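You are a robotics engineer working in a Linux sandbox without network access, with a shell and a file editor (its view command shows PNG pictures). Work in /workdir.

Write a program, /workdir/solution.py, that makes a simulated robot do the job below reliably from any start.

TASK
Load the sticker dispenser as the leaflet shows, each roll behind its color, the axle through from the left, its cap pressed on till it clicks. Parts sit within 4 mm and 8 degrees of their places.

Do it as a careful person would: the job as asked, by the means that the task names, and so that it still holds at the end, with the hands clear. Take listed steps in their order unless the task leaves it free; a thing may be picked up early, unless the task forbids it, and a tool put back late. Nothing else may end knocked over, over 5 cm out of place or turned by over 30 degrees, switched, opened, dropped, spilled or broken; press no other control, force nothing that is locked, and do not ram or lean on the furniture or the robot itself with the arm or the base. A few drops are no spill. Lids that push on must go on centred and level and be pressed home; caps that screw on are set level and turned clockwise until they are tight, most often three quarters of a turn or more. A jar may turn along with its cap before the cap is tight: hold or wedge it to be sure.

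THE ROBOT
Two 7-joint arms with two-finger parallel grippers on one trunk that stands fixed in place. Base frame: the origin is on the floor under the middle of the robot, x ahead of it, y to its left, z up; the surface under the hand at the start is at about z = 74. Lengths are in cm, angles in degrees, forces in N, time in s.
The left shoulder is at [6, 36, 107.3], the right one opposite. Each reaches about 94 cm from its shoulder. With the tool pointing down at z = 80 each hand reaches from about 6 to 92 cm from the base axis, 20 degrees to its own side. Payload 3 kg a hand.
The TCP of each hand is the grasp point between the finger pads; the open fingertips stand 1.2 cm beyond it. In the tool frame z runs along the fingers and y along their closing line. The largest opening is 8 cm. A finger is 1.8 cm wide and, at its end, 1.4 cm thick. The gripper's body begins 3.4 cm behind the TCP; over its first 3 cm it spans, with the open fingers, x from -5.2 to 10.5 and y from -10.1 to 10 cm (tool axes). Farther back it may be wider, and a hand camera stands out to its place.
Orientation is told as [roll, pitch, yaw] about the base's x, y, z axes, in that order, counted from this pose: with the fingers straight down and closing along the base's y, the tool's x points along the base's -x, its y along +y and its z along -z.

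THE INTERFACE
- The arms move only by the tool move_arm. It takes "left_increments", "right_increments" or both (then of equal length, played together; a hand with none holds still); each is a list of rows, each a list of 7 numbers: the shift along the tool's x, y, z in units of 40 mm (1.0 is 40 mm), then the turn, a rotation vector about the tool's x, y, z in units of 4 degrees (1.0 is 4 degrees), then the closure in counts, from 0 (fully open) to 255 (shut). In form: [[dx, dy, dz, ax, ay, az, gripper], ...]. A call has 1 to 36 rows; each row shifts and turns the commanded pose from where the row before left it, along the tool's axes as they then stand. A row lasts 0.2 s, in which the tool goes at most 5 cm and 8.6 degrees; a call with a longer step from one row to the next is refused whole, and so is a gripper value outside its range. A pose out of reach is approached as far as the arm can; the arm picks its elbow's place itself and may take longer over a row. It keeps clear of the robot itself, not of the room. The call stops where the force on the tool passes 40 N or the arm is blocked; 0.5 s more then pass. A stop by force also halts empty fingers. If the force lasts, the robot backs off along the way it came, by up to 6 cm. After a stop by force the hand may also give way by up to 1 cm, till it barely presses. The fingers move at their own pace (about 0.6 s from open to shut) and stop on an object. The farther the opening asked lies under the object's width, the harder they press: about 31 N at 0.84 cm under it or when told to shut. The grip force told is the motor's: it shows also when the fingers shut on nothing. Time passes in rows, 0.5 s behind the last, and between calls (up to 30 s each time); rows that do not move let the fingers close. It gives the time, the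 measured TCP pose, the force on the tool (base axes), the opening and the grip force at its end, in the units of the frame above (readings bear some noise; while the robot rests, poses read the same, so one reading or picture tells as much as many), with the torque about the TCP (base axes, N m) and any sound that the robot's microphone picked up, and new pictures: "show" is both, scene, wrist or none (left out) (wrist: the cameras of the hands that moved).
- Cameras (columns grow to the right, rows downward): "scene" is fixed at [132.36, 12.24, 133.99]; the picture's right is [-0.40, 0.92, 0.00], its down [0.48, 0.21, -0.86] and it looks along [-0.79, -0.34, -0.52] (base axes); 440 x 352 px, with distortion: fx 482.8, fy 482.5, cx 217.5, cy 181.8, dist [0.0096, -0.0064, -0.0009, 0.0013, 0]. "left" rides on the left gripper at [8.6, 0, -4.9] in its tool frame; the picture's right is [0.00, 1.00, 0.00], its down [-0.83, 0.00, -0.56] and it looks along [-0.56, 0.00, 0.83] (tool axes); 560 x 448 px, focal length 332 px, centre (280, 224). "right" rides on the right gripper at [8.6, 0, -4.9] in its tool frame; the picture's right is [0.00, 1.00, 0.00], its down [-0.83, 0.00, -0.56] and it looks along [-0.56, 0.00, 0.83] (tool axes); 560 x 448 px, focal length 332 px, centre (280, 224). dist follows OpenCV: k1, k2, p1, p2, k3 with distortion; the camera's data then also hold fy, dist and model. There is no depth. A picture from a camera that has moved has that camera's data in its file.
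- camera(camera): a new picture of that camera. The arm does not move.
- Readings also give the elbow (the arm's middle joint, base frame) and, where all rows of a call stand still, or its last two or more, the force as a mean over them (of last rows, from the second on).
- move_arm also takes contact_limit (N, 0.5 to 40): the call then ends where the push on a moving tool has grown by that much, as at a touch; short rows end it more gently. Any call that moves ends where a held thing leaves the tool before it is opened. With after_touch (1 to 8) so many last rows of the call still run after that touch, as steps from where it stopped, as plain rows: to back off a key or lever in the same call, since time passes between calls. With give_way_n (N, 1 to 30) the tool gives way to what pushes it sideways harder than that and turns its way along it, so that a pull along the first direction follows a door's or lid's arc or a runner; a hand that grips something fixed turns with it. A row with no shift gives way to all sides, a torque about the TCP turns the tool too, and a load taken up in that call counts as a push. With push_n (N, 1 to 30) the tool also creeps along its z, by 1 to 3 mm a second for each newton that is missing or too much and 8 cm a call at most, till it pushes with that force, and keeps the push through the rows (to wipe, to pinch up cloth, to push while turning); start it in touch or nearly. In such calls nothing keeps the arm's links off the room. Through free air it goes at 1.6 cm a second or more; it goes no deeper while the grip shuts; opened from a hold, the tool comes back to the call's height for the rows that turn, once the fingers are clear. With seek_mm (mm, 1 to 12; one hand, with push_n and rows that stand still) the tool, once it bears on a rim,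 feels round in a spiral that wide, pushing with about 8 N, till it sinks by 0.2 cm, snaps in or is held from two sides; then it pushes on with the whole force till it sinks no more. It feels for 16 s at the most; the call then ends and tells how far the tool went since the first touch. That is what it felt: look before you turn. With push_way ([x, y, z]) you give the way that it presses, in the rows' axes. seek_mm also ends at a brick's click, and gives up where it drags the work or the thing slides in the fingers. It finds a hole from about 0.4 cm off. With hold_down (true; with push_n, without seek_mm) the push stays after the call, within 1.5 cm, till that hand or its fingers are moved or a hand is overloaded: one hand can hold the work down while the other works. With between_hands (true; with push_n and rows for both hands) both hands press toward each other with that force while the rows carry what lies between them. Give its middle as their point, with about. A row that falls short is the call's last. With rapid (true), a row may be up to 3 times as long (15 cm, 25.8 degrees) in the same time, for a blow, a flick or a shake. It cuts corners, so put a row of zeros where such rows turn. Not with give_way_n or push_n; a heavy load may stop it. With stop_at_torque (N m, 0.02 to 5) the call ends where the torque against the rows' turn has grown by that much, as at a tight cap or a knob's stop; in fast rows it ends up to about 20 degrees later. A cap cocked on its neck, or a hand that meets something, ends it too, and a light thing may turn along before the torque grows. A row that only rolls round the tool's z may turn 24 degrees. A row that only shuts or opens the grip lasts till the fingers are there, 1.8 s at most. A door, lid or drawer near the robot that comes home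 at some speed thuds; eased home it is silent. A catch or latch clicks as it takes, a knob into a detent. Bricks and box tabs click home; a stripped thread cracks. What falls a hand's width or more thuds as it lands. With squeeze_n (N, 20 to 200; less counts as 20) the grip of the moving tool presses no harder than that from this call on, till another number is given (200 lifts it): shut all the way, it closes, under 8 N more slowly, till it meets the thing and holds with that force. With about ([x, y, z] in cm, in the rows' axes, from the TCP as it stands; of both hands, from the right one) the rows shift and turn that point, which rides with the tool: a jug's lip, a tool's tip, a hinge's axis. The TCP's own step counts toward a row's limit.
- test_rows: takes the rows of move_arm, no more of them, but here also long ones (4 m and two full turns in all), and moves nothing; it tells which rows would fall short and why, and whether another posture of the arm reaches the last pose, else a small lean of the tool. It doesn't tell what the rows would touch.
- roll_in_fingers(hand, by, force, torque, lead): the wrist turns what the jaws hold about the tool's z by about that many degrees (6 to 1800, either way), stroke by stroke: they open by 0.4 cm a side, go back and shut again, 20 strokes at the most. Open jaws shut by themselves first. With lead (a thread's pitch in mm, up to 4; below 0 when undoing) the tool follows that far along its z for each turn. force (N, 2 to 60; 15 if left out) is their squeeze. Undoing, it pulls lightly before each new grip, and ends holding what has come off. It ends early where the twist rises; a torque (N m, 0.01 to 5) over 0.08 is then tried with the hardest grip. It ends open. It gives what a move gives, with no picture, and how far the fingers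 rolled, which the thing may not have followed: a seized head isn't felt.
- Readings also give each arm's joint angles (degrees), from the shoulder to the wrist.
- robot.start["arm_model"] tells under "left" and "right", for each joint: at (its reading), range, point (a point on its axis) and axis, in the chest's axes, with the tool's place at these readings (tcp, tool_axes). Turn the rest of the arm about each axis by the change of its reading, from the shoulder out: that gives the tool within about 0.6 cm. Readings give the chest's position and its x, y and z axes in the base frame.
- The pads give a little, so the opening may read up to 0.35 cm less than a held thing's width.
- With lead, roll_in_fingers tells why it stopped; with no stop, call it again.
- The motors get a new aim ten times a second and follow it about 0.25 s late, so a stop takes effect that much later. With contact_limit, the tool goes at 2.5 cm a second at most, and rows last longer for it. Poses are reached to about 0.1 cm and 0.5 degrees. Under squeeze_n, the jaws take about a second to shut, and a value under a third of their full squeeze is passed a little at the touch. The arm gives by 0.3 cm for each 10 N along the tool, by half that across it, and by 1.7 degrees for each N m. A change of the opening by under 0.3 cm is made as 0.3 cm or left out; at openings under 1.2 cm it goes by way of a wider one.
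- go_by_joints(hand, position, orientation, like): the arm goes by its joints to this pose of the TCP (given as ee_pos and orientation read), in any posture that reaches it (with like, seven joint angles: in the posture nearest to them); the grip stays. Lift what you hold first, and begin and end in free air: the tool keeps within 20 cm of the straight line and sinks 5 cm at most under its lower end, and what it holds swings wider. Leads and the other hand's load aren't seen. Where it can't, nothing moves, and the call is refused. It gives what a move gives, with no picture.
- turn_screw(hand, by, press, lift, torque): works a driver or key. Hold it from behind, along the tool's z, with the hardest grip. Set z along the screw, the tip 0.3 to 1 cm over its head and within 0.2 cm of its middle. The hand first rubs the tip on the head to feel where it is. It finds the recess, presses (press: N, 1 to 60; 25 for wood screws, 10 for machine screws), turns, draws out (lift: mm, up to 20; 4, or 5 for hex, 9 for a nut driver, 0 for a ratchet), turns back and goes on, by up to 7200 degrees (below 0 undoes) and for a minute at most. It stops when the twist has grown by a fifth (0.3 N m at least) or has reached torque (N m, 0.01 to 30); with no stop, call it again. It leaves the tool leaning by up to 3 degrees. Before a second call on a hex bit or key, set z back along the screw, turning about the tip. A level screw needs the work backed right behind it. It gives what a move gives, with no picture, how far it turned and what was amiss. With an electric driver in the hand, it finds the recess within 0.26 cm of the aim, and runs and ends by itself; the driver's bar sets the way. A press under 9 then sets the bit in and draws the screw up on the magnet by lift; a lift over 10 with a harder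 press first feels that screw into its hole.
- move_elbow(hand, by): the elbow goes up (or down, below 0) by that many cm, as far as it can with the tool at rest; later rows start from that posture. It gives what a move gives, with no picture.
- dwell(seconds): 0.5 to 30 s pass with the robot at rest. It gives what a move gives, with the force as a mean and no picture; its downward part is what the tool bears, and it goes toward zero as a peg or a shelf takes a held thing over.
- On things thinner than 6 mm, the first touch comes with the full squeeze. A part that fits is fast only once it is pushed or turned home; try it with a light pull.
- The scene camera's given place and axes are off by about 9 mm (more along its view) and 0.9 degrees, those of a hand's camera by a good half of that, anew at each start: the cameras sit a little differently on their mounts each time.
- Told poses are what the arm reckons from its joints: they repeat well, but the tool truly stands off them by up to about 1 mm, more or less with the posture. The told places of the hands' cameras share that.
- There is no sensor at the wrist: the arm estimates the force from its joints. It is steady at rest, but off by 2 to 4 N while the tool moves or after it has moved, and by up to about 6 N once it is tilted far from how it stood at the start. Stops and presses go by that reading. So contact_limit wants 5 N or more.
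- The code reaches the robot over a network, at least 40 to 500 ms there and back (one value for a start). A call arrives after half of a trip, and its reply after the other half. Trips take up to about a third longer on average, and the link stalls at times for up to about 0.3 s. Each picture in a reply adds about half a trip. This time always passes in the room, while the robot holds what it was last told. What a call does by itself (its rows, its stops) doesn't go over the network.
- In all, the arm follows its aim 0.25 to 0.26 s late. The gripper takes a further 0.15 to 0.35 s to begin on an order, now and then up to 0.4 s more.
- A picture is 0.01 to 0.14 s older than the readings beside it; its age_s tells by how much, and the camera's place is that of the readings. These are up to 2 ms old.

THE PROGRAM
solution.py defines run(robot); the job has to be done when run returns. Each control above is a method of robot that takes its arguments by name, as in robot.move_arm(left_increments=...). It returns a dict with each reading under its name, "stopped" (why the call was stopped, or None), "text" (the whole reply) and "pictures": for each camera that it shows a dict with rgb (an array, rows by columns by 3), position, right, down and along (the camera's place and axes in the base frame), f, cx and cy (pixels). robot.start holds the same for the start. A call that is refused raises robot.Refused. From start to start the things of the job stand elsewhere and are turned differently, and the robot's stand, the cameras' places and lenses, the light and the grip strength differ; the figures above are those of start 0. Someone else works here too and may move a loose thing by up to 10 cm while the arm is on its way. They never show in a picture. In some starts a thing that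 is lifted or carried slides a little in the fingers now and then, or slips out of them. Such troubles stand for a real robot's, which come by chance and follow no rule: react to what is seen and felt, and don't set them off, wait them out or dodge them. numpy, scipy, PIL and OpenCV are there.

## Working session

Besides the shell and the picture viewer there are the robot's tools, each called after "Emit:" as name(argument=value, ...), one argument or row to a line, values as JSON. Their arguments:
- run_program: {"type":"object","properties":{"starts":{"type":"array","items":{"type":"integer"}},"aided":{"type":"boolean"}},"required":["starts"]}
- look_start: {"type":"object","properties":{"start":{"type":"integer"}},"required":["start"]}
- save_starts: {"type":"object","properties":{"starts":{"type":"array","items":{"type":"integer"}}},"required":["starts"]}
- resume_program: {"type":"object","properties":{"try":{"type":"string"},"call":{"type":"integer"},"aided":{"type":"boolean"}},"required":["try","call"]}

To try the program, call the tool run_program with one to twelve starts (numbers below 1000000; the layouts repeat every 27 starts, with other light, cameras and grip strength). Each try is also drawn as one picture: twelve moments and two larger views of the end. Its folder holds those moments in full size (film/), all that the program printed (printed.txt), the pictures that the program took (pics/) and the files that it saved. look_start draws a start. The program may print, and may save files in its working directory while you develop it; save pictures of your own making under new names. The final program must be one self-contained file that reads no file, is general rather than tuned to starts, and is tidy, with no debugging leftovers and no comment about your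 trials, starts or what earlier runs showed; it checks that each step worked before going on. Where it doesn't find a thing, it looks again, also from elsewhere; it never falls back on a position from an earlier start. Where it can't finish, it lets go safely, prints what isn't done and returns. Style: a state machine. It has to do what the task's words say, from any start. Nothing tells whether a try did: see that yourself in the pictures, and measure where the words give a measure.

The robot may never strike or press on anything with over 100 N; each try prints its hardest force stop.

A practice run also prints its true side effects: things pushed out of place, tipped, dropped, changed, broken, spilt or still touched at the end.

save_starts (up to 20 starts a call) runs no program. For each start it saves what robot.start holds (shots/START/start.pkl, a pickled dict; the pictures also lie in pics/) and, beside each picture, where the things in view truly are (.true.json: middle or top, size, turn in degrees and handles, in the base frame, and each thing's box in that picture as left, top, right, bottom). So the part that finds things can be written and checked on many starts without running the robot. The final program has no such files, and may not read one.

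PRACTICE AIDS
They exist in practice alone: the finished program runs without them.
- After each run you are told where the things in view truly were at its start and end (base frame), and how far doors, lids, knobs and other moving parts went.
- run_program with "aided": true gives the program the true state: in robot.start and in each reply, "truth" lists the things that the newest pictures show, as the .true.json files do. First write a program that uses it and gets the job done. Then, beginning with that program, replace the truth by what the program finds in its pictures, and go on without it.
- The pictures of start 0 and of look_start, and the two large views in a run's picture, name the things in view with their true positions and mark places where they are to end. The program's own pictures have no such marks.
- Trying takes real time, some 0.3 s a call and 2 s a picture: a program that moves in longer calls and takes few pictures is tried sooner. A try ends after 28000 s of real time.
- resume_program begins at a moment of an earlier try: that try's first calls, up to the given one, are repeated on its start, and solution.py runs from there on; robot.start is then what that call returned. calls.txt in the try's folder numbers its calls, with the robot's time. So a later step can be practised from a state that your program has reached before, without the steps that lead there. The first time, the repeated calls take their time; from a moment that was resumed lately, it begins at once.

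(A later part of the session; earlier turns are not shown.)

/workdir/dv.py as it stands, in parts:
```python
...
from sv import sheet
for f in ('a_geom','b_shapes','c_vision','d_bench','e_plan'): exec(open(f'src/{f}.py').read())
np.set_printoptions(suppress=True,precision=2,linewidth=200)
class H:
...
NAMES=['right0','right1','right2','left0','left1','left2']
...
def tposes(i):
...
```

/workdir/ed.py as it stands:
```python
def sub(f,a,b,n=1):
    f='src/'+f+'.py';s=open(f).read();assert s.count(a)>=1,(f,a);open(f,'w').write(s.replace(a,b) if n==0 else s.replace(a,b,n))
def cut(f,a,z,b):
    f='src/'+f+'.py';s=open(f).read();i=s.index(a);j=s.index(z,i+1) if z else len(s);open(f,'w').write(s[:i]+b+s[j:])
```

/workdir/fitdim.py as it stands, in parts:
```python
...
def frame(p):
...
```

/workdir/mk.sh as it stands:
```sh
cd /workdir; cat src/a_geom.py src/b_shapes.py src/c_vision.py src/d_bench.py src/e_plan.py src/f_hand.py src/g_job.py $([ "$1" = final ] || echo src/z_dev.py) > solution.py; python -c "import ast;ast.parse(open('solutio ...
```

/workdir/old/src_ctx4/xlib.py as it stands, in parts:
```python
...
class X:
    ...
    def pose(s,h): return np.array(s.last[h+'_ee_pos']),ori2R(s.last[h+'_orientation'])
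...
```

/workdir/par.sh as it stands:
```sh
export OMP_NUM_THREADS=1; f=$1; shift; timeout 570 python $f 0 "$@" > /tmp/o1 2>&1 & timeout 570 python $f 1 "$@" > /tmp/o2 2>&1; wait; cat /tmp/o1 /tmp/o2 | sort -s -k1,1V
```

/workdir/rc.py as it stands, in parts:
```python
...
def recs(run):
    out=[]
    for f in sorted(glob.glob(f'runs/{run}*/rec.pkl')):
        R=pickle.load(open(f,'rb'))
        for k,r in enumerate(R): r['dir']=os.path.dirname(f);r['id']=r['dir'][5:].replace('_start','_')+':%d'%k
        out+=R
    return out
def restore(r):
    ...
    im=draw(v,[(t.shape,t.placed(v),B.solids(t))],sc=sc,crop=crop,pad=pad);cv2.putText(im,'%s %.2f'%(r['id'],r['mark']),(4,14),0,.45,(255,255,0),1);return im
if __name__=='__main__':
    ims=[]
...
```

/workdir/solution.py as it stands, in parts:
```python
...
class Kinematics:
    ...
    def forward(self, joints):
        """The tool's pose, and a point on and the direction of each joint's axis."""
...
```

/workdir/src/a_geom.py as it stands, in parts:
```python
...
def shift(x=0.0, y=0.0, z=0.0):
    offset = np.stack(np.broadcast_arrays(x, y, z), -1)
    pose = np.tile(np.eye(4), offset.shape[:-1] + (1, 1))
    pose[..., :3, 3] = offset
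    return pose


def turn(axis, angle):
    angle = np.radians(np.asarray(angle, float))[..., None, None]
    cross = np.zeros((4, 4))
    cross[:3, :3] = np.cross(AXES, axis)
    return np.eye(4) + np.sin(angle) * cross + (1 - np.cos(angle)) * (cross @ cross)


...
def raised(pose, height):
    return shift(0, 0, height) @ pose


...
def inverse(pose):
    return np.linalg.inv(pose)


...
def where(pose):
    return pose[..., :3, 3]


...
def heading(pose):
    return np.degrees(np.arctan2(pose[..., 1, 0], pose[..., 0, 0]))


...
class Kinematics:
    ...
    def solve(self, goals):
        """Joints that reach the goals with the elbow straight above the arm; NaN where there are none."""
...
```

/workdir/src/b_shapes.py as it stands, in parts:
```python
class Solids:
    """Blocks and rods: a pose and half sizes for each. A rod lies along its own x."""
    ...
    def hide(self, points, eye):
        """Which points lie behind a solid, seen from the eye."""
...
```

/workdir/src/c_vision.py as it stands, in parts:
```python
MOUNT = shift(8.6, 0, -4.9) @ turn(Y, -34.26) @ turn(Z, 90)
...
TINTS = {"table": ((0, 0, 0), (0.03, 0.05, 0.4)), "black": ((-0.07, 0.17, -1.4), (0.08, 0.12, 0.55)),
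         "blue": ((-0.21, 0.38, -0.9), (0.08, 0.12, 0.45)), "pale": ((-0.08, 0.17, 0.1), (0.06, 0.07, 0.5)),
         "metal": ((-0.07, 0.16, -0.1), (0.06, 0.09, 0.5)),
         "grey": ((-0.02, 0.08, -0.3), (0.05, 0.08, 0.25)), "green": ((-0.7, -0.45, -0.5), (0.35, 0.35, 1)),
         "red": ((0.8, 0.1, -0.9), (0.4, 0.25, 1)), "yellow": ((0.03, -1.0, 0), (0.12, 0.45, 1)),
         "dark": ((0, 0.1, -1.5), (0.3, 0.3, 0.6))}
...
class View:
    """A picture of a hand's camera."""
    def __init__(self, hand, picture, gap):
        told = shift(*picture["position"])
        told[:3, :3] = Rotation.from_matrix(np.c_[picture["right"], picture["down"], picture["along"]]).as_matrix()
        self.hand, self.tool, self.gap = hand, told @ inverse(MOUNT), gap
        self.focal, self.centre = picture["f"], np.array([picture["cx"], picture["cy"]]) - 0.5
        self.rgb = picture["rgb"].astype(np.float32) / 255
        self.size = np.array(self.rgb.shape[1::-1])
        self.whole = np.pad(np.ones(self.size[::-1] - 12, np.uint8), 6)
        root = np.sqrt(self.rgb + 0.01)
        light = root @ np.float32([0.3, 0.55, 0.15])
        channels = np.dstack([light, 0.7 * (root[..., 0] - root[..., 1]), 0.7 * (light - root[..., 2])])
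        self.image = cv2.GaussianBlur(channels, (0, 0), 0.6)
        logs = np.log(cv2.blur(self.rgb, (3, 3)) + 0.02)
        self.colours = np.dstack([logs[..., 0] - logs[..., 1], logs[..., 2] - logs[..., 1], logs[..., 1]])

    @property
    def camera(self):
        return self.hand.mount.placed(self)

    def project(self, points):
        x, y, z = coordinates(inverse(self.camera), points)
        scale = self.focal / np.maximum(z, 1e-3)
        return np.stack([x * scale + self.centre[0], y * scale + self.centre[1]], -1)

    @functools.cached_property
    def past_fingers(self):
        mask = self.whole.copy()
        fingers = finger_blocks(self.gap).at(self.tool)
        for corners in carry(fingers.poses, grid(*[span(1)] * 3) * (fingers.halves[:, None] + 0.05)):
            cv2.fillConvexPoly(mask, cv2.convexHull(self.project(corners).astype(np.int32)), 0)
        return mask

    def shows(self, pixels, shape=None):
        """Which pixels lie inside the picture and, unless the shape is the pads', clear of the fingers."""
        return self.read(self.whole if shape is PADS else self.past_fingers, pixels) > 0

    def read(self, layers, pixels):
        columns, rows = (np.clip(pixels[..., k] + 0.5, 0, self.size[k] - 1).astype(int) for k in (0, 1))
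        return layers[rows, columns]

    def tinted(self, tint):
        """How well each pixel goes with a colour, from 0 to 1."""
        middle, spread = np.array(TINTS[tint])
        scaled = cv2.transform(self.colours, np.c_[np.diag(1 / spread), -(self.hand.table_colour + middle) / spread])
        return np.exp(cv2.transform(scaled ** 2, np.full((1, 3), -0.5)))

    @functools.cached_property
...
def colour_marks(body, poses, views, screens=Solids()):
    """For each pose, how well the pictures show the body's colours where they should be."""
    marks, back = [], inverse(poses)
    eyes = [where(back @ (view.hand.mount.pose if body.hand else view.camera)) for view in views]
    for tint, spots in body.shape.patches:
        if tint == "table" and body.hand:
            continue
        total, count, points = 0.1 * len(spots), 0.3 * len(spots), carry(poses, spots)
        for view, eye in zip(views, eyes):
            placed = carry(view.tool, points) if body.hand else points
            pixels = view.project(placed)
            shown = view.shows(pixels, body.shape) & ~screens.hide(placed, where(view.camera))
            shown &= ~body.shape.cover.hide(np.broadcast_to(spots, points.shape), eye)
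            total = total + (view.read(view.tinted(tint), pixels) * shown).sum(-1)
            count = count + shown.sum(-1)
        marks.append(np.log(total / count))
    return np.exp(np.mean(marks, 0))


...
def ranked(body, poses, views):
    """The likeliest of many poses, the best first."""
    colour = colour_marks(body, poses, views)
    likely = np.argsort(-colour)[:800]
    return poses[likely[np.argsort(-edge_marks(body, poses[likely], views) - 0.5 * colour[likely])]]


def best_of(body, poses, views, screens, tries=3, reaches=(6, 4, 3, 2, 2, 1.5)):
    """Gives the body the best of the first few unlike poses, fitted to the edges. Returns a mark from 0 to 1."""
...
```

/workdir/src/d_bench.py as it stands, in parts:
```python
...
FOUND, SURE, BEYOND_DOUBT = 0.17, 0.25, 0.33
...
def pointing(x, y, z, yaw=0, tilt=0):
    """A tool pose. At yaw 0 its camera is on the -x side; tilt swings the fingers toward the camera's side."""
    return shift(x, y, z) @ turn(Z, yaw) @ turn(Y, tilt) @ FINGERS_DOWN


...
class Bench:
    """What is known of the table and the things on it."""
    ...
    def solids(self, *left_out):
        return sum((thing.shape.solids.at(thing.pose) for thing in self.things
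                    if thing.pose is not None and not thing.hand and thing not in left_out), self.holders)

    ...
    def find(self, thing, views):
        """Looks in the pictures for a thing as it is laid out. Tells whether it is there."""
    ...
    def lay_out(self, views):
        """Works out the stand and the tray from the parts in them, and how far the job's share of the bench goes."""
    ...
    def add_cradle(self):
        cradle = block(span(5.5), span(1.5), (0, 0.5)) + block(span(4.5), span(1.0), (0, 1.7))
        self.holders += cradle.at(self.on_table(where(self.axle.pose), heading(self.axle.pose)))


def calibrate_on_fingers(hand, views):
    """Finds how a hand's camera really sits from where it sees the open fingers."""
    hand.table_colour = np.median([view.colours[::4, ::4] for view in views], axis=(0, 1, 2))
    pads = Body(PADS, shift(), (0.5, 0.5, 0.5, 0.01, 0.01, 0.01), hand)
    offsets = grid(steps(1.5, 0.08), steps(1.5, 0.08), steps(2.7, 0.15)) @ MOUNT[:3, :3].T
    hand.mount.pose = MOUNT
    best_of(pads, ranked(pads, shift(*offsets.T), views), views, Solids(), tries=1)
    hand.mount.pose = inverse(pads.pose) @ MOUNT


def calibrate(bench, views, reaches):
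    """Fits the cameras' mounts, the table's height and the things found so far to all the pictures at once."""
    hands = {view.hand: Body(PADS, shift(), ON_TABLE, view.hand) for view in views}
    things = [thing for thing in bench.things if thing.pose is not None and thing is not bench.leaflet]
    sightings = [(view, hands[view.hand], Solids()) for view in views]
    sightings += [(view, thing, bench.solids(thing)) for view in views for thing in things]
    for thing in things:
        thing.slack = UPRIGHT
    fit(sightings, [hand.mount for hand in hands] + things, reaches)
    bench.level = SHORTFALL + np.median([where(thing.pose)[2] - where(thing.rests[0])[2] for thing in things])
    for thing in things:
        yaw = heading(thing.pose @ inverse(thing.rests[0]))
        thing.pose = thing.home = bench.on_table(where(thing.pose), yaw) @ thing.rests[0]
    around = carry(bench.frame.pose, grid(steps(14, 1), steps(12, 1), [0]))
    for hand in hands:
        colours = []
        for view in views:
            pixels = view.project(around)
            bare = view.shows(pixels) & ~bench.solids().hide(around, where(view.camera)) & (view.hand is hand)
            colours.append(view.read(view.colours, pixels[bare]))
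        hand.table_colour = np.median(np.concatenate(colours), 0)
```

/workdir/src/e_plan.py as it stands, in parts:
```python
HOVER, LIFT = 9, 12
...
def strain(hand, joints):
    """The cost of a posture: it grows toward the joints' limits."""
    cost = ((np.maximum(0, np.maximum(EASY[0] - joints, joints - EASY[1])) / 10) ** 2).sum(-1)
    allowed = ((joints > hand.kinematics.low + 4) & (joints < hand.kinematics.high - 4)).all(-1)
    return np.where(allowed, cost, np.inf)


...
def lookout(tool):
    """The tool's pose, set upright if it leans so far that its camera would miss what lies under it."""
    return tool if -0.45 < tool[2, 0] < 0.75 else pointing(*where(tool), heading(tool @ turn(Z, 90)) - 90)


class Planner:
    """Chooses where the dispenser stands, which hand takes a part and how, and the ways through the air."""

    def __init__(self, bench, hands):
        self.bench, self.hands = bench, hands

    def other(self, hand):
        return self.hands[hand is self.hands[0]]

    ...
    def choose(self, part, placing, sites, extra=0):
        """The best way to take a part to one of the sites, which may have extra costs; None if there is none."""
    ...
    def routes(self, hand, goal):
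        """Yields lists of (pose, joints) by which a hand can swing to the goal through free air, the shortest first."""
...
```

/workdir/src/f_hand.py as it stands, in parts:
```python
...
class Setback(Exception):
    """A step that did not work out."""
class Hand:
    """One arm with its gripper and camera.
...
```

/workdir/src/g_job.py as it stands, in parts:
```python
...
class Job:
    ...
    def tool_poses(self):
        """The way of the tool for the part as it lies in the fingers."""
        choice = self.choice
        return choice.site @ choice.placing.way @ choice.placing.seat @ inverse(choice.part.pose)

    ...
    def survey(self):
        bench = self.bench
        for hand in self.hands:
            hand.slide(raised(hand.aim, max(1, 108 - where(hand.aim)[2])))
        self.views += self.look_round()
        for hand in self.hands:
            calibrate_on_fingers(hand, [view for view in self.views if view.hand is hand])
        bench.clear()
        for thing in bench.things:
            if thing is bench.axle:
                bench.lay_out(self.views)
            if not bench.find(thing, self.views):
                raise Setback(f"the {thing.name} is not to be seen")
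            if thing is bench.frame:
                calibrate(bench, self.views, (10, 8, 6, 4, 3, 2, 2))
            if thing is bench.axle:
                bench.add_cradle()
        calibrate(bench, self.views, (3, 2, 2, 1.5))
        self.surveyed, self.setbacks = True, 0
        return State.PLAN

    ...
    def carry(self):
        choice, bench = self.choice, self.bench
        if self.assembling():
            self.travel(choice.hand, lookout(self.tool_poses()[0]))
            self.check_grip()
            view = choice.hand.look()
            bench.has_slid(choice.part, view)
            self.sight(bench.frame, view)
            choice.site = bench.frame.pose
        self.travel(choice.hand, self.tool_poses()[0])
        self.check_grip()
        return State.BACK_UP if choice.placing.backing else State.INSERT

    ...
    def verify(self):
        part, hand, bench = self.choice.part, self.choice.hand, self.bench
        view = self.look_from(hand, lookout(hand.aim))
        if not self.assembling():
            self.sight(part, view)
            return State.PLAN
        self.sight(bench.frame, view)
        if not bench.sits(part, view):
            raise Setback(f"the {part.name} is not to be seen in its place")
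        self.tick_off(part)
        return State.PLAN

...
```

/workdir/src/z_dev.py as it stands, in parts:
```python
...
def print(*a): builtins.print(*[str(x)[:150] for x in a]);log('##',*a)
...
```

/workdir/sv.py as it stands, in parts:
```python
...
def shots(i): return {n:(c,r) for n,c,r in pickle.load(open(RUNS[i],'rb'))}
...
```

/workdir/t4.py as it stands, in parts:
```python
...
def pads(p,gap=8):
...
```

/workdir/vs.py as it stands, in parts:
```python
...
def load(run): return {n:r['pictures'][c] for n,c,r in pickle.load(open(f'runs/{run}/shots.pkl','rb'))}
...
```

```bash
cd /workdir && cat > t8.py <<'E'
from rc import *
import json,re
def survey_views(i,gain=(1,1)):
    hs={'right':H(),'left':H()};out=[]
    if 100<=i<=126 :
        S=sv.shots(i);P=[(S[n][0],S[n][1]['pictures'][S[n][0]]) for n in NAMES]
    else:
        f='v/sv_%d.pkl'%i
        if not os.path.exists(f):
            d=sorted(glob.glob('runs/*_start%d'%i))[-1];J=[j for j in sorted(glob.glob(d+'/pics/*.json')) if '000_' not in j and 'true' not in j][:6]
            pickle.dump([(j.split('_')[-1][:-5],dict(json.load(open(j)),rgb=cv2.imread(j[:-4]+'png')[...,::-1])) for j in J],open(f,'wb'))
        P=pickle.load(open(f,'rb'))
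    for s,p in P:
        g=gain[s=='left']
        if g>10: g=g/np.median([np.percentile(q['rgb'][...,1],70) for t,q in P if t==s])
        out.append(View(hs[s],dict(p,rgb=np.clip(p['rgb']*float(g),0,255).astype(np.uint8)),8))
    return hs,out
def survey(hs,V):
    B=Bench();mk=[]
    for h in hs.values(): calibrate_on_fingers(h,[v for v in V if v.hand is h])
    for t in B.things:
        if t is B.axle: B.lay_out(V)
        ok=B.find(t,V);mk.append(t.mark)
        if not ok: return B,mk
        if t is B.frame: calibrate(B,V,(10,8,6,4,3,2,2))
        if t is B.axle: B.add_cradle()
    calibrate(B,V,(3,2,2,1.5))
    return B,mk
KEY=['frame','leaflet','green','yellow','red','plate0','plate1','axle','cap','bar']
if __name__=='__main__':
  gain=eval(sys.argv[2])
  for i in list(map(int,sys.argv[3:]))[int(sys.argv[1])::2]:
    t0=time.time();hs,V=survey_views(i,gain);T=tposes(100+(i-100)%27);B,mk=survey(hs,V)
    P={k:t.pose if t.pose is not None else shift() for k,t in zip(KEY,B.things)}
    if i>126: D=P['frame']@inverse(T['frame']);T={k:D@p for k,p in T.items()}
    if np.linalg.norm(where(P['plate0'])-where(T['plate0']))>3: T['plate0'],T['plate1']=T['plate1'],T['plate0']
    e=[np.linalg.norm((where(P[n])-where(T[n]))[:2]) for n in P]
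    print(i,'mk',(100*np.array(mk)).astype(int),'err',(10*np.array(e)).round().astype(int),'lvl %.2f'%(B.level-74),*[h.table_colour for h in hs.values()],'%.0f'%(time.time()-t0),flush=True)
E
sh par.sh t8.py 1,1 130 131 132 133 140 141 142 143 144 145 146 147 148 149
```

```text
130 mk [50 60 53 59 54 66 63 57 61 68] err [0 2 2 1 1 2 2 2 2 2] lvl 0.11 [ 0.11 -0.25 -0.24] [ 0.1  -0.24 -0.37] 6
131 mk [45 53 53 60 51 63 62 56 59 61] err [0 4 1 1 1 2 1 2 2 2] lvl -0.02 [ 0.09 -0.22 -0.37] [ 0.08 -0.24 -0.57] 6
132 mk [50 53 49 61 56 56 57 63 65 61] err [0 3 1 0 0 0 1 1 0 1] lvl -0.03 [ 0.09 -0.22 -0.56] [ 0.12 -0.26 -0.4 ] 5
133 mk [47 61 51 54 59 63 62 61 60 66] err [0 2 1 1 1 2 1 1 2 2] lvl 0.02 [ 0.12 -0.22 -0.46] [ 0.11 -0.24 -0.38] 6
140 mk [43 58 48 56 52 61 65 51 56 61] err [0 2 2 1 1 1 1 1 1 2] lvl 0.04 [ 0.13 -0.26 -0.38] [ 0.11 -0.25 -0.31] 5
141 mk [43 50 52 60 57 69 68 46 55 67] err [0 4 0 1 0 1 0 3 0 0] lvl 0.01 [ 0.11 -0.22 -0.63] [ 0.09 -0.21 -0.34] 5
142 mk [45 63 45 60 52 58 55 48 46 53] err [0 1 2 1 1 2 1 2 1 1] lvl 0.13 [ 0.09 -0.2  -0.34] [ 0.14 -0.21 -0.44] 6
143 mk [40 59 43 50 42 61 61 45 50 68] err [0 3 2 1 1 1 2 3 3 2] lvl 0.05 [ 0.14 -0.21 -0.35] [ 0.09 -0.2  -0.46] 6
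144 mk [37 54 40 59 52 61 60 63 56 68] err [0 6 1 2 1 1 1 1 1 1] lvl -0.09 [ 0.07 -0.2  -0.3 ] [ 0.07 -0.19 -0.43] 5
145 mk [54 64 52 58 53 63 59 47 55 64] err [0 3 1 1 1 1 2 2 2 2] lvl -0.02 [ 0.12 -0.23 -0.44] [ 0.11 -0.25 -0.45] 6
146 mk [48 52 51 56 47 63 63 56 58 72] err [0 4 1 1 1 1 1 1 0 1] lvl 0.07 [ 0.08 -0.2  -0.3 ] [ 0.12 -0.24 -0.47] 5
147 mk [35 43 42 44 47 49 51 51 53 53] err [0 6 3 3 3 2 2 1 2 3] lvl -0.09 [ 0.1  -0.23 -0.12] [ 0.11 -0.22 -0.27] 6
148 mk [51 58 45 50 47 58 53 49 47 66] err [0 3 2 1 1 2 2 2 2 2] lvl -0.08 [ 0.1  -0.24 -0.45] [ 0.1  -0.26 -0.34] 6
149 mk [32 45 47 52 49 54 49 48 49 59] err [0 2 2 0 1 1 1 1 0 1] lvl 0.04 [ 0.05 -0.28 -0.03] [ 0.08 -0.28 -0.5 ] 6
```

```bash
cd /workdir && sh par.sh t8.py 270,270 100 101 102 103 104 105 106 108 109 110
```

```text
100 mk [44 27 44 49 47 49 46 52 12] err [  1 555   2   1   1   1   1   0 549 575] lvl -0.10 [ 0.06 -0.23 -0.07] [ 0.07 -0.23 -0.07] 5
101 mk [41 16] err [  1 702 378 477 426 762 719 593 541 629] lvl -0.03 [ 0.01 -0.18 -0.01] [ 0.   -0.2   0.02] 3
102 mk [43 31 41 46 44 31 27 40 23 13] err [  0   2   0   1   1 352 341   1 700 419] lvl -0.07 [ 0.04 -0.22 -0.04] [ 0.02 -0.22 -0.  ] 5
103 mk [28 15] err [  0 678 420 519 469 803 760 635 468 628] lvl -0.04 [ 0.08 -0.2  -0.07] [ 0.   -0.19  0.02] 3
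104 mk [33 18 44 48 46 27 25 37 33 23] err [  2  31   0   1   0 346 363   1   0  23] lvl -0.04 [ 0.03 -0.18 -0.01] [ 0.   -0.2   0.02] 6
105 mk [48 36 52 55 59 53 51 55 54 54] err [0 4 1 1 1 0 1 1 0 1] lvl 0.07 [ 0.04 -0.2  -0.04] [ 0.07 -0.22 -0.06] 6
106 mk [36 13] err [  1 618 395 509 452 826 781 653 578 728] lvl -0.12 [ 0.05 -0.2  -0.05] [ 0.02 -0.23 -0.  ] 3
108 mk [37 25 48 46 52 40 32 30 38 27] err [  1  10   0   0   1   1 332 533   1 222] lvl -0.05 [ 0.07 -0.27 -0.07] [ 0.01 -0.29  0.01] 6
109 mk [35 13] err [  1 741 383 491 435 795 750 623 502 806] lvl -0.21 [ 0.   -0.14  0.01] [ 0.02 -0.23 -0.  ] 3
110 mk [48 43 44 50 47 40 32 42 40 36] err [  1   1   1   0   1   1 392   2   0  12] lvl 0.12 [ 0.09 -0.24 -0.09] [ 0.03 -0.22 -0.01] 6
```

```bash
cd /workdir && python - <<'E'
from ed import *
sub('c_vision','''        self.colours = np.dstack([logs[..., 0] - logs[..., 1], logs[..., 2] - logs[..., 1], logs[..., 1]])
''','''        self.colours = np.dstack([logs[..., 0] - logs[..., 1], logs[..., 2] - logs[..., 1], logs[..., 1]])
        self.glare = (logs.max(-1) > 0) & (logs.min(-1) > -0.5)
''')
sub('c_vision','''        """How well each pixel goes with a colour, from 0 to 1."""''','''        """How well each pixel goes with a colour, from 0 to 1. An overexposed one may be of any light colour."""''')
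sub('c_vision','''        return np.exp(cv2.transform(scaled ** 2, np.full((1, 3), -0.5)))
''','''        match = np.exp(cv2.transform(scaled ** 2, np.full((1, 3), -0.5)))
        return np.where(self.glare, 0.7, match) if tint in ("table", "pale", "metal") else match
''')
sub('d_bench','''            bare = view.shows(pixels) & ~bench.solids().hide(around, where(view.camera)) & (view.hand is hand)
            colours.append(view.read(view.colours, pixels[bare]))
        hand.table_colour = np.median(np.concatenate(colours), 0)
''','''            bare = view.shows(pixels) & ~bench.solids().hide(around, where(view.camera)) & (view.hand is hand)
            colours.append(view.read(view.colours, pixels[bare & ~view.read(view.glare, pixels)]))
        hand.table_colour = np.median(np.concatenate(colours), 0)
''')
sub('d_bench','''        colours = []
''','''        colours = [[hand.table_colour] * 50]
''')
sub('d_bench','''np.median([view.colours[::4, ::4] for view in views], axis=(0, 1, 2))''','''np.median(np.concatenate([view.colours[~view.glare][::9] for view in views]), 0)''')
E
sh par.sh t8.py 270,270 100 101 102 103 104 105 106 108 109 110;sh par.sh t8.py 1,1 147 149
```

```text
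100 mk [43 13] err [  1 671 316 426 370 736 691 564 549 575] lvl -0.10 [ 0.12 -0.23 -0.33] [ 0.11 -0.25 -0.34] 3
101 mk [40 25 43 50 44 41 42 44 42 58] err [ 1 10  1  2  1  0  0  1  1  0] lvl -0.07 [ 0.05 -0.2  -0.16] [ 0.08 -0.23 -0.18] 7
102 mk [41 55 42 43 42 42 40 45 42 61] err [0 1 1 1 1 1 1 1 0 1] lvl -0.05 [ 0.09 -0.25 -0.22] [ 0.1  -0.23 -0.2 ] 6
103 mk [36 10] err [  0 678 420 519 469 803 760 635 468 628] lvl -0.04 [ 0.14 -0.23 -0.26] [ 0.14 -0.24 -0.3 ] 3
104 mk [33 46 46 42 44 43 41 53 46 49] err [1 3 0 1 0 1 1 1 0 0] lvl -0.06 [ 0.13 -0.21 -0.24] [ 0.13 -0.21 -0.24] 7
105 mk [48 14] err [  1 617 349 453 400 748 703 577 384 550] lvl -0.03 [ 0.1  -0.19 -0.27] [ 0.09 -0.22 -0.23] 3
106 mk [34 50 43 40 46 44 46 50 47 64] err [1 2 1 1 1 2 1 3 1 1] lvl 0.02 [ 0.1  -0.22 -0.21] [ 0.11 -0.24 -0.2 ] 6
108 mk [37 40 49 41 50 50 48 51 46 56] err [1 6 0 0 0 2 2 3 1 7] lvl -0.15 [ 0.1  -0.28 -0.2 ] [ 0.13 -0.3  -0.19] 6
109 mk [34 46 48 46 48 48 48 51 51 51] err [1 3 1 1 1 1 1 2 1 1] lvl -0.15 [ 0.07 -0.18 -0.19] [ 0.12 -0.24 -0.23] 6
110 mk [46 53 44 45 46 46 35 47 45 62] err [  1   1   1   0   1   1 372   2   0   1] lvl 0.12 [ 0.11 -0.25 -0.26] [ 0.1  -0.22 -0.22] 6
147 mk [34 45 42 43 47 49 47 51 50 58] err [0 6 3 3 3 2 2 1 2 3] lvl -0.09 [ 0.11 -0.22 -0.2 ] [ 0.11 -0.22 -0.27] 5
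149 mk [32 61 48 50 48 55 52 48 51 67] err [0 2 2 0 1 1 1 1 0 1] lvl 0.04 [ 0.1  -0.29 -0.22] [ 0.08 -0.28 -0.51] 6
```

```bash
cd /workdir && python - <<'E'
from ed import *
cut('c_vision','''        """How well each pixel goes with a colour''','''    @functools.cached_property
    def lines''','''        """How well each pixel goes with a colour, from 0 to 1. Where there is glare, it may look washed out."""
        middle, spread = np.array(TINTS[tint])
        off = cv2.transform(self.colours, np.c_[np.diag(1 / spread), -(self.hand.table_colour + middle) / spread])
        off[self.glare] *= np.where(off[self.glare] * (-1, 1, 0) > 0, 0.3, 1)
        return np.exp(cv2.transform(off ** 2, np.full((1, 3), -0.5)))

''')
E
sh par.sh t8.py 270,270 100 101 102 103 104 105 106 108 109 110;sh par.sh t8.py 1,1 147 149; sh par.sh t8.py 250,250 $(seq 100 126) | cut -c1-100
```

```text
100 mk [40 51 46  6] err [  1   3   2 426 370 736 691 564 549 575] lvl -0.10 [ 0.12 -0.23 -0.33] [ 0.11 -0.25 -0.34] 7
101 mk [41 25 44 12] err [  1  10   1 477 426 762 719 593 541 629] lvl -0.03 [ 0.05 -0.2  -0.18] [ 0.08 -0.23 -0.28] 7
102 mk [38 54 43 21 49 45 43 45 40 57] err [  0   1   0 345   1   1   1   1   0   1] lvl -0.06 [ 0.09 -0.25 -0.22] [ 0.1  -0.23 -0.21] 13
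103 mk [32 48 47 21 49 46 45 49 38 15] err [  0   3   1 283   2   0   0   1   1 628] lvl -0.04 [ 0.14 -0.23 -0.26] [ 0.14 -0.24 -0.3 ] 13
104 mk [29 42 47 24 52 46 43 53 13] err [  2   5   0 282   0   1   1   1 464 566] lvl -0.22 [ 0.13 -0.2  -0.28] [ 0.13 -0.21 -0.26] 11
105 mk [47 59 53 30 62 52 53 56 15] err [  1   1   0 383   0   0   1   1 384 550] lvl -0.03 [ 0.1  -0.19 -0.27] [ 0.09 -0.22 -0.23] 11
106 mk [32 49 45 24 54 47 48 50 43 56] err [  1   2   1 281   1   2   1   3   1   1] lvl 0.02 [ 0.1  -0.23 -0.22] [ 0.11 -0.24 -0.22] 11
108 mk [34 55 50 30 54 51 50 51 40 58] err [  1   2   0 343   0   1   2   3   1   3] lvl -0.17 [ 0.1  -0.28 -0.21] [ 0.13 -0.31 -0.2 ] 11
109 mk [31 49 48  7] err [  1   2   1 491 435 795 750 623 502 806] lvl -0.21 [ 0.07 -0.18 -0.22] [ 0.12 -0.24 -0.28] 6
110 mk [42 51 45 24 52 49 48 47 40 56] err [  0   1   1 368   1   1   1   2   0   1] lvl 0.08 [ 0.11 -0.24 -0.25] [ 0.1  -0.22 -0.21] 11
147 mk [34 45 42  6] err [  0   4   3 523 467 828 784 656 615 571] lvl -0.25 [ 0.11 -0.22 -0.22] [ 0.11 -0.22 -0.28] 4
149 mk [31 61 48  9] err [  0   2   2 461 404 771 727 599 441 356] lvl -0.10 [ 0.1  -0.28 -0.25] [ 0.08 -0.28 -0.51] 5
100 mk [44 59 46 22 51 59 52 52 54 58] err [  1   2   2 486   1   1   0   0   1   1] lvl 0.03 [ 0.12
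101 mk [42 50 45  5] err [  1   1   1 477 426 762 719 593 541 629] lvl -0.03 [ 0.05 -0.2  -0.19] [ 0
102 mk [42 59 44 18 50 52 50 46 43 64] err [  0   2   0 387   1   1   1   1   0   1] lvl 0.00 [ 0.1 
103 mk [36 55 47 20 48 53 51 50 46 52] err [  0   3   1 464   1   0   1   1   0   0] lvl -0.04 [ 0.1
104 mk [32 45 48 29 51 54 50 54 14] err [  1   5   0 288   0   1   1   1 464 566] lvl -0.21 [ 0.13 -
105 mk [49 61 54 13] err [  1   1   0 453 400 748 703 577 384 550] lvl -0.03 [ 0.1  -0.19 -0.26] [ 0
106 mk [35 60 45  2] err [  1   2   1 509 452 826 781 653 578 728] lvl -0.12 [ 0.1  -0.22 -0.23] [ 0
107 mk [31 46 42 19 48 49 48 55  7] err [  2  16   3 402   2   2   1   0 699 626] lvl -0.06 [ 0.08 -
108 mk [36 56 50 27 53 54 53 51 46 62] err [  1   2   0 417   0   2   2   3   1   4] lvl -0.16 [ 0.1
109 mk [33 54 49  3] err [  1   2   1 491 435 795 750 623 502 806] lvl -0.21 [ 0.08 -0.19 -0.18] [ 0
110 mk [47 62 47 21 52 56 59 47 46 63] err [  0   1   1 535   1   1   1   2   0   1] lvl 0.07 [ 0.11
111 mk [46 54 52 24 57 62 59 41 56 63] err [  0   2   0 498   1   1   0   3   1   1] lvl 0.03 [ 0.09
112 mk [46 56 45  3] err [  1   6   1 518 464 813 769 642 563 859] lvl -0.04 [ 0.1  -0.22 -0.19] [ 0
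113 mk [31 45 44  3] err [  0   4   1 535 477 851 807 679 538 603] lvl -0.10 [ 0.22 -0.28 -0.31] [ 0
114 mk [38 52 51 17 57 60 62 45 50 65] err [  1   4   1 353   1   1   1   2   1   1] lvl 0.05 [ 0.09
115 mk [37 59 54 17 58 59 62 59 18 67] err [  1   1   0 312   1   1   1   2  73   1] lvl 0.13 [ 0.1 
116 mk [35 59 51  4] err [  1   2   1 465 410 768 724 596 361 490] lvl -0.04 [ 0.02 -0.13 -0.18] [ 0
117 mk [39 45 48  3] err [  1   4   1 500 447 794 750 623 481 875] lvl -0.29 [ 0.08 -0.16 -0.27] [ 0
118 mk [30 45 49  6] err [  0   5   1 467 410 780 735 607 390 471] lvl -0.11 [ 0.09 -0.23 -0.23] [ 0
119 mk [33 46 44 21 47 48 47 44 41 32] err [  0   2   1 416   1   2   2   2   1  37] lvl -0.10 [ 0.0
120 mk [34 47 47 22 58 55 55 60 58 63] err [  2   5   1 312   1   1   1   0   1   1] lvl -0.09 [ 0.1
121 mk [36 54 48  8] err [  0   1   0 429 373 739 695 566 496 699] lvl -0.09 [ 0.1  -0.26 -0.23] [ 0
122 mk [33 59 51 25 55 55 53 49 50 64] err [  1   2   1 350   1   0   0   1   1   0] lvl 0.07 [ 0.15
123 mk [42 44 49 28 57 60 56 56 52 33] err [  1   3   1 401   0   1   1   1   1  30] lvl 0.05 [ 0.12
124 mk [34 48 41  5] err [  1   3   1 472 417 775 730 603 513 617] lvl -0.11 [ 0.13 -0.22 -0.28] [ 0
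125 mk [27 59 44  3] err [  2   2   1 633 596 842 803 693 553 551] lvl -0.03 [ 0.09 -0.23 -0.2 ] [ 0
126 mk [34 55 40  5] err [  0   1   1 535 479 851 807 679 510 690] lvl -0.09 [ 0.15 -0.29 -0.31] [ 0
```

```bash
cd /workdir && python - <<'E'
from ed import *
sub('c_vision','''        off[self.glare] *= np.where(off[self.glare] * (-1, 1, 0) > 0, 0.3, 1)
''','''        off[self.glare] -= np.clip(off[self.glare], (-0.1, 0, 0) / spread, (0, 0.15, 0) / spread)
''')
E
sh par.sh t8.py 270,270 100 101 102 103 104 105 106 108 109 110| cut -c1-90;sh par.sh t8.py 1,1 147 149; sh par.sh t8.py 250,250 $(seq 100 126) | cut -c1-80
```

```text
100 mk [41 54 45 47 47 53 44 50 49 60] err [1 3 2 1 1 1 0 1 1 1] lvl 0.03 [ 0.12 -0.24 -0.
101 mk [41 27 44 52 45 43 44 44 43 59] err [ 1 10  1  2  1  0  0  1  1  0] lvl -0.06 [ 0.0
102 mk [39 57 42 45 43 45 43 45 43 65] err [0 1 1 1 1 1 1 1 0 1] lvl -0.05 [ 0.09 -0.25 -0
103 mk [32 51 46 42 45 47 46 50 41 35] err [ 0  3  1  0  1  0  0  1  1 11] lvl -0.04 [ 0.1
104 mk [30 45 46 45 45 46 44 53 45 47] err [1 5 0 1 0 1 1 1 0 0] lvl -0.06 [ 0.13 -0.21 -0
105 mk [47 61 52 54 59 52 54 56 56 69] err [0 1 0 1 1 0 1 1 0 1] lvl 0.06 [ 0.1  -0.19 -0.
106 mk [32 52 44 41 48 47 48 50 49 66] err [1 2 1 1 1 2 1 3 1 1] lvl 0.02 [ 0.1  -0.22 -0.
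108 mk [34 57 50 43 51 52 52 51 46 62] err [1 2 0 0 0 2 2 3 1 3] lvl -0.17 [ 0.1  -0.28 -0
109 mk [32 53 48 49 49 50 51 51 53 52] err [1 2 1 1 1 1 1 2 1 1] lvl -0.15 [ 0.07 -0.18 -0
110 mk [43 54 45 47 47 49 48 47 45 64] err [0 1 1 0 1 1 1 2 0 1] lvl 0.08 [ 0.11 -0.24 -0.
147 mk [34 46 42 44 47 49 48 51 50 60] err [0 6 3 3 3 2 2 1 2 3] lvl -0.09 [ 0.11 -0.22 -0.2 ] [ 0.11 -0.22 -0.27] 7
149 mk [31 62 48 51 48 57 54 49 52 68] err [0 2 2 0 1 1 1 1 0 1] lvl 0.04 [ 0.1  -0.29 -0.22] [ 0.08 -0.28 -0.51] 8
100 mk [44 61 46 49 48 60 53 52 55 63] err [1 2 2 1 1 1 0 0 1 1] lvl 0.04 [ 0.12
101 mk [42 52 45 55 48 52 54 48 47 64] err [1 1 1 2 1 0 0 1 1 0] lvl -0.03 [ 0.0
102 mk [42 61 43 48 44 52 50 46 46 67] err [0 2 1 1 1 1 1 1 0 1] lvl -0.03 [ 0.1
103 mk [36 57 47 44 46 54 52 51 50 58] err [0 3 1 0 1 0 1 1 1 0] lvl 0.01 [ 0.14
104 mk [32 47 48 48 45 54 50 54 48 54] err [1 5 0 1 0 1 1 1 0 0] lvl -0.06 [ 0.1
105 mk [49 62 54 56 59 57 58 56 59 71] err [0 1 1 1 1 0 1 1 0 1] lvl 0.04 [ 0.1 
106 mk [35 62 44 43 48 54 57 51 52 71] err [1 2 1 1 1 2 1 3 1 1] lvl 0.03 [ 0.1 
107 mk [31 51 41 45 42 49 48 55 47 53] err [ 1 16  2  0  2  2  0  0  1  1] lvl -
108 mk [37 57 50 44 51 55 54 51 50 63] err [1 2 0 0 0 2 2 3 1 4] lvl -0.17 [ 0.1
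109 mk [34 57 48 50 49 59 56 53 57 57] err [1 2 1 1 1 1 1 2 1 1] lvl -0.14 [ 0.0
110 mk [47 63 46 50 48 56 60 47 48 68] err [0 1 1 0 1 1 1 2 0 1] lvl 0.11 [ 0.11
111 mk [46 56 52 55 55 62 59 59 57 68] err [0 2 0 0 1 1 1 2 1 1] lvl 0.03 [ 0.09
112 mk [46 57 45 49 54 59 57 57 52 69] err [0 6 0 0 1 0 1 1 1 2] lvl 0.05 [ 0.1 
113 mk [31 46 43 43 44 48 51 47 42 57] err [0 4 1 1 1 1 1 1 1 0] lvl -0.02 [ 0.2
114 mk [38 53 50 58 56 61 62 46 53 70] err [1 4 1 1 1 1 1 2 1 1] lvl 0.05 [ 0.09
115 mk [38 61 54 54 56 60 63 60 57 71] err [1 1 0 1 1 1 1 2 1 1] lvl 0.11 [ 0.1 
116 mk [35 60 51 55 53 54 52 54 58 67] err [1 2 1 2 2 2 1 1 1 1] lvl 0.05 [ 0.02
117 mk [39 47 48 51 50 54 47 54 51 62] err [1 4 1 1 0 0 0 0 1 1] lvl -0.14 [ 0.0
118 mk [30 47 48 45 45 56 49 45 48 68] err [0 5 1 0 0 1 1 2 1 0] lvl 0.02 [ 0.09
119 mk [33 47 43 39 39 49 48 44 44 60] err [0 2 1 1 1 2 2 2 1 0] lvl -0.10 [ 0.0
120 mk [34 48 47 50 54 55 55 60 60 68] err [2 5 1 1 1 1 1 0 1 1] lvl -0.04 [ 0.1
121 mk [36 57 47 46 48 56 50 53 47 66] err [0 1 0 0 0 1 1 0 0 1] lvl 0.01 [ 0.1 
122 mk [33 62 51 50 50 56 55 49 52 68] err [1 2 1 1 1 0 0 1 0 1] lvl 0.12 [ 0.15
123 mk [42 45 48 49 54 60 56 56 51 63] err [1 3 1 0 0 1 1 1 1 1] lvl 0.05 [ 0.12
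124 mk [35 49 41 46 44 58 55 42 50 64] err [1 3 1 0 0 1 1 2 1 1] lvl -0.02 [ 0.1
125 mk [28 64 43 46 52 59 60 59 53 70] err [1 2 1 1 1 1 2 1 1 1] lvl 0.06 [ 0.09
126 mk [34 55 39 39 42 51 49 40 44 57] err [1 1 1 0 1 0 1 2 0 1] lvl 0.03 [ 0.15
```

```bash
cd /workdir && python - <<'E'
from ed import *
sub('d_bench','''    best_of(pads, ranked(pads, shift(*offsets.T), views), views, Solids(), tries=1)
    hand.mount.pose = inverse(pads.pose) @ MOUNT
''','''    mark = best_of(pads, ranked(pads, shift(*offsets.T), views), views, Solids(), tries=1)
    hand.mount.pose = inverse(pads.pose) @ MOUNT
    return mark >= BEYOND_DOUBT
''')
sub('d_bench','from where it sees the open fingers."""','from where it sees the open fingers. Tells whether it does."""')
sub('g_job','''            calibrate_on_fingers(hand, [view for view in self.views if view.hand is hand])
''','''            if not calibrate_on_fingers(hand, [view for view in self.views if view.hand is hand]):
                raise Setback(f"the {hand.side} camera does not show the fingers")
''')
E
grep -n -B12 -A3 "no free way" runs/023_start141/log.txt | head -40 | cut -c1-190; grep -n -B8 -A1 "no free way" runs/023_start145/log.txt runs/022_start142/log.txt | cut -c1-220 | head -30
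```

```text
204-  176 mo l 288.1 [42.78, -2.58, 90.09] F [-0.6, -0.1, -1.7] g 0.0   
205-SEARCH
206-  177 go l 290.6 [41.96, 30.05, 129.97] F [0.9, -0.2, -1.6] g 0.0 [9, -32, 0, 116, 0, 96, 9]  
207-  179 go r 293.6 [35.68, -2.53, 97.13] F [2.6, 0.4, 2.7] g 7.9 [45, -6, 2, 141, 7, 50, 42]  
208-  182 go r 297.3 [39.18, -8.67, 97.12] F [0.7, 2.6, 1.9] g 7.9 [43, -9, -3, 143, -3, 52, -17]  
209-  185 go r 301.0 [46.32, -8.64, 97.15] F [1.9, 2.2, 2.3] g 7.9 [42, -2, -6, 137, -10, 46, -77]  
210-  188 go r 304.6 [49.78, -2.54, 97.1] F [1.0, 0.9, 1.2] g 7.9 [41, 6, -3, 129, -6, 40, -137]  
211-LOCATE 25 red roll 4 0.53 [0.53, 0.07, 0.17, 0.22, 0.09, 0.21, [0.53]] err [-0.01  0.04 -0.02] yaw 34.9 tilt -65.6/156 [43.15 -4.98 83.4 ]
212-SEARCH
213-PLAN
214-PLANNED red roll right  0 [43.05 -5.57 83.67] -> [43.92 -4.16 74.01] 90 0s
215-APPROACH
216:## Setback in APPROACH: no free way for the right arm
217-RECOVER
218-  191 mo r 311.3 [49.77, -2.54, 97.1] F [0.8, 0.9, 1.1] g 7.9   
219-SEARCH
220-  192 go r 316.4 [36.08, -5.01, 97.11] F [2.5, 1.7, 1.3] g 7.9 [39, -9, 5, 144, 8, 50, 39]  
221-  195 go r 320.0 [39.6, -11.04, 97.12] F [0.7, 1.7, 0.8] g 7.9 [39, -10, -1, 145, -4, 52, -20]  
222-  198 go r 323.7 [46.69, -11.06, 97.15] F [0.5, 1.1, 0.0] g 7.9 [39, -4, -6, 139, -10, 46, -80]  
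223-  201 go r 327.3 [50.21, -4.98, 97.14] F [1.7, 1.3, 1.3] g 7.9 [39, 4, -4, 131, -6, 39, -140]  
224-LOCATE 26 red roll 4 0.53 [0.53, 0.51, 0.17, 0.22, 0.1, 0.16, [0.53]] err [ 0.01  0.02 -0.05] yaw 34.8 tilt 65.6/156 [43.15 -4.99 83.41]
225-SEARCH
226-PLAN
227-PLANNED red roll right  0 [43.19 -5.58 83.68] -> [43.92 -4.16 74.01] 90 0s
228-APPROACH
229:## Setback in APPROACH: no free way for the right arm
230-RECOVER
231-  204 mo r 334.2 [50.19, -4.99, 97.11] F [1.8, 1.5, 1.4] g 7.9   
232-SEARCH
233-  205 go r 339.3 [36.08, -5.01, 97.16] F [2.5, 3.2, 2.6] g 7.9 [43, -9, 1, 144, 6, 50, 40]  
234-  208 go r 343.0 [39.59, -11.06, 97.11] F [3.5, 2.7, 2.1] g 7.9 [37, -10, 0, 145, -3, 52, -20]  
235-  211 go r 346.7 [46.74, -11.09, 97.09] F [2.2, 2.5, 3.7] g 7.9 [37, -4, -4, 139, -10, 45, -80]  
236-  214 go r 350.3 [50.22, -4.96, 97.17] F [1.0, 4.3, 0.5] g 7.9 [38, 4, -2, 131, -6, 40, -139]  
237-LOCATE 27 red roll 4 0.52 [0.52, 0.51, 0.18, 0.22, 0.09, 0.16, [0.52]] err [ 0.01  0.02 -0.04] yaw 34.8 tilt 65.5/156 [43.15 -5.   83.41]
238-SEARCH
239-PLAN
240-PLANNED red roll right  0 [43.12 -5.59 83.68] -> [43.92 -4.16 74.01] 90 0s
241-APPROACH
242:## Setback in APPROACH: no free way for the right arm
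243-RECOVER
runs/023_start145/log.txt-251-  224 mo l 342.9 [62.95, 9.41, 83.88] F [-1.1, 0.1, -0.8] g 5.58   
runs/023_start145/log.txt-252-  225 mo l 344.0 [63.05, 9.31, 83.87] F [-0.1, 0.0, -0.4] g 5.58   
runs/023_start145/log.txt-253-  226 mo l 344.9 [62.98, 9.34, 83.82] F [-0.7, 0.1, -1.1] g 5.58   
runs/023_start145/log.txt-254-  227 mo l 348.4 [63.01, 9.41, 77.15] F [-0.9, -0.6, 0.4] g 5.58   
runs/023_start145/log.txt-255-RELEASE
runs/023_start145/log.txt-256-  228 mo l 349.6 [63.01, 9.39, 77.16] F [-0.1, -1.1, -0.3] g 6.77   
runs/023_start145/log.txt-257-  229 mo l 351.5 [62.94, 9.4, 86.14] F [-0.4, -0.5, -0.6] g 6.77   
runs/023_start145/log.txt-258-VERIFY
runs/023_start145/log.txt:259:## Setback in VERIFY: no free way for the left arm
runs/023_start145/log.txt-260-RECOVER
--
runs/022_start142/log.txt-394-  386 mo l 644.0 [44.5, -20.53, 77.51] F [-0.9, -0.1, -0.2] g 5.48   
runs/022_start142/log.txt-395-  387 mo l 646.0 [44.58, -20.49, 86.46] F [-1.0, -1.1, -1.1] g 5.48   
runs/022_start142/log.txt-396-  388 mo l 647.2 [44.57, -20.51, 89.49] F [0.4, -1.0, -1.7] g 5.48   
runs/022_start142/log.txt-397-CARRY
runs/022_start142/log.txt-398-  389 go l 649.2 [54.15, -23.78, 87.04] F [-0.2, -0.5, -0.6] g 5.48 [50, 54, 2, 65, -1, 61, 42]  
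runs/022_start142/log.txt-399-TRACK 31 carr yellow roll held 0.25 moved [-0.58 -0.05  0.58] [-0.  15.  -0.2] err [0.54 0.11 0.47] yaw 15.9 tilt -14.7/170 PRIOR err [ 1.22  0.16 -0.26] yaw 16.0 tilt 0.3/170
runs/022_start142/log.txt-400-## SLID yellow roll
runs/022_start142/log.txt-401-TRACK 32 carr frame  0.36 moved [-0.23  0.24 -0.  ] [ 0. -0. -0.] err [-0.02  0.29  0.05] yaw 0.0 tilt 0.0/0 
runs/022_start142/log.txt:402:## Setback in CARRY: no free way for the left arm
runs/022_start142/log.txt-403-RECOVER
runs/022_start142/log.txt-404-  392 mo l 652.4 [54.13, -23.78, 87.06] F [0.0, -0.4, -0.6] g 5.48   
runs/022_start142/log.txt-405-CARRY
runs/022_start142/log.txt:406:## Setback in CARRY: no free way for the left arm
runs/022_start142/log.txt-407-RECOVER
```

```bash
cd /workdir && cat t11.py; cat > t25.py <<'E'
from rc import *
exec(open('src/f_hand.py').read())
def full(r):
    B,t,V=restore(r);i=int(r['dir'].split('start')[1])
    class R: start=pickle.load(open(f'shots/{i%27}/start.pkl','rb'))
    hs=[Hand(R,'right',pointing(42,-28,130)),Hand(R,'left',pointing(42,30,130))]
    for h in hs: h.pose=h.aim=h.park;h.joints=h.kinematics.solve(h.park)
    t.pose=r['result']
    return B,t,V,hs,Planner(B,hs)
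if __name__=='__main__':
    B,t,V,hs,PL=full(recs('023_start141')[25])
    c=PL.choose(t,t.fitting,B.frame.pose[None]);g=lookout(raised(c.pick,HOVER));print(c.pick,g,c.hand.kinematics.solve(g),c.hand.kinematics.solve(c.pick),c.hand.kinematics.low,c.hand.kinematics.high)
E
python t25.py
```

```text
from dv import *
import sys
KEY=['frame','leaflet','green','yellow','red','plate0','plate1','axle','cap','bar']
def setup(i):
    m,P,tc,(lvl,ho,bo,dr,row)=pickle.load(open(f'v/cal_{i}.pkl','rb'));B=Bench();B.level=lvl;B.row=row
    B.holders,B.bounds,B.margins=(Solids(**d) for d in (ho,bo,dr))
    for k,t in zip(KEY,B.things): t.pose=P[k]
    st=sv.shots(i)['sleft'][1];hs=[]
    for side,y in (('left',30),('right',-28)):
        h=H();h.side=side;h.kinematics=Kinematics(st,side);h.park=h.pose=pointing(42,y,130);h.joints=h.kinematics.solve(h.pose);h.gap=8;hs.append(h)
    return B,Planner(B,hs)
if __name__=='__main__':
  for i in map(int,sys.argv[1:]):
    B,PL=setup(i);t0=time.time();s=PL.site();t1=time.time()-t0
    if s is None: print(i,'none');continue
    out=[]
    f0=B.frame.pose;t0=time.time()
    for p in B.in_order:
        if p is B.frame and (s==p.pose).all(): out.append('stay');continue
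        cost=PL.ease(p,s[None])[0]
        if p is B.cap:
            c=PL.turning(p)
            if c is None: out.append('NOTURN');continue
            out.append('T'+c.hand.side[0]+str(where(c.site)[:2].astype(int)));p.pose=c.site@p.rests[1]
        c=PL.choose(p,p.fitting,s[None])
        if c is None: out.append('NONE');continue
        out.append('%s%d:%.1f'%(c.hand.side[0],[g is c.grasp for g in p.fitting.grasps].index(True),cost))
        if p is B.frame: p.pose=s
        else: B.seat(p)
    print(i,'%.0f+%.0fs'%(t1,time.time()-t0),'%.1f'%PL.cost,where(f0)[:2].astype(int),round(heading(f0)),'->',where(s)[:2].astype(int),round(heading(s)),*out,flush=True)
[[-0.   -0.99  0.15 43.05]
 [-0.41  0.14  0.9  -5.57]
 [-0.91 -0.06 -0.41 83.67]
 [ 0.    0.    0.    1.  ]] [[-0.14 -0.99  0.   43.05]
 [-0.99  0.14  0.   -5.57]
 [-0.    0.   -1.   92.67]
 [ 0.    0.    0.    1.  ]] [ 39.38   1.55   0.   140.68   0.    37.78 -42.57] [  25.77   18.24    0.    146.45  118.43   57.79 -169.18] [-164.  -99. -164.    6. -164.  -33. -209.] [164.  99. 164. 174. 164. 179. 119.]
```

```bash
cd /workdir && cat >> t25.py <<'E'
    h=c.hand;h.joints=np.array([41, 6, -3, 129, -6, 40, -137.]);h.pose=h.aim=h.kinematics.forward(h.joints)[0]
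    print(len(list(PL.routes(h,g))))
E
python t25.py | tail -1; grep -n -A3 "def lookout" runs/023_start141/solution.py old/src_ctx6/e_plan.py solution.py; grep -n -A6 "def approach" solution.py
```

```text
16
runs/023_start141/solution.py:1090:def lookout(tool):
runs/023_start141/solution.py-1091-    """The tool's pose, set upright if it leans so far that its camera would miss what lies under it."""
runs/023_start141/solution.py-1092-    return tool if -0.45 < tool[2, 0] < 0.75 else pointing(*where(tool), heading(tool @ turn(Z, 90)) - 90)
runs/023_start141/solution.py-1093-
--
old/src_ctx6/e_plan.py:76:def lookout(tool):
old/src_ctx6/e_plan.py-77-    """The tool's pose, set upright if it leans so far that its camera would miss what lies under it."""
old/src_ctx6/e_plan.py-78-    return tool if -0.45 < tool[2, 0] < 0.75 else pointing(*where(tool), heading(tool @ turn(Z, 90)) - 90)
old/src_ctx6/e_plan.py-79-
--
solution.py:1090:def lookout(tool):
solution.py-1091-    """The tool's pose, set upright if it leans so far that its camera would miss what lies under it."""
solution.py-1092-    return tool if -0.45 < tool[2, 0] < 0.75 else pointing(*where(tool), heading(tool @ turn(Z, 90)) - 90)
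solution.py-1093-
1540:    def approach(self):
1541-        choice = self.choice
1542-        view = self.look_from(choice.hand, lookout(raised(choice.pick, HOVER)))
1543-        self.sight(choice.part, view)
1544-        return State.PLAN if self.bench.is_reversed(choice.part, [view]) else State.GRASP
1545-
1546-    def grasp(self):
```

```bash
cd /workdir && python - <<'E'
from ed import *
cut('e_plan','def lookout(tool):','class Planner','''def lookout(hand, tool):
    """The tool's pose, set upright if it leans so far that its camera would miss what lies under it."""
    upright = pointing(*where(tool), heading(tool @ turn(Z, 90)) - 90 + np.array([0, -30, 30]))
    return tool if -0.45 < tool[2, 0] < 0.75 else upright[strain(hand, hand.kinematics.solve(upright)).argmin()]


''')
sub('g_job','lookout(raised(choice.pick, HOVER))','lookout(choice.hand, raised(choice.pick, HOVER))')
sub('g_job','lookout(self.tool_poses()[0])','lookout(choice.hand, self.tool_poses()[0])')
sub('g_job','lookout(hand.aim)','lookout(hand, hand.aim)')
sub('z_dev','DROPS=3','DROPS=0')
E
sh mk.sh
```

```text
(no output)
```

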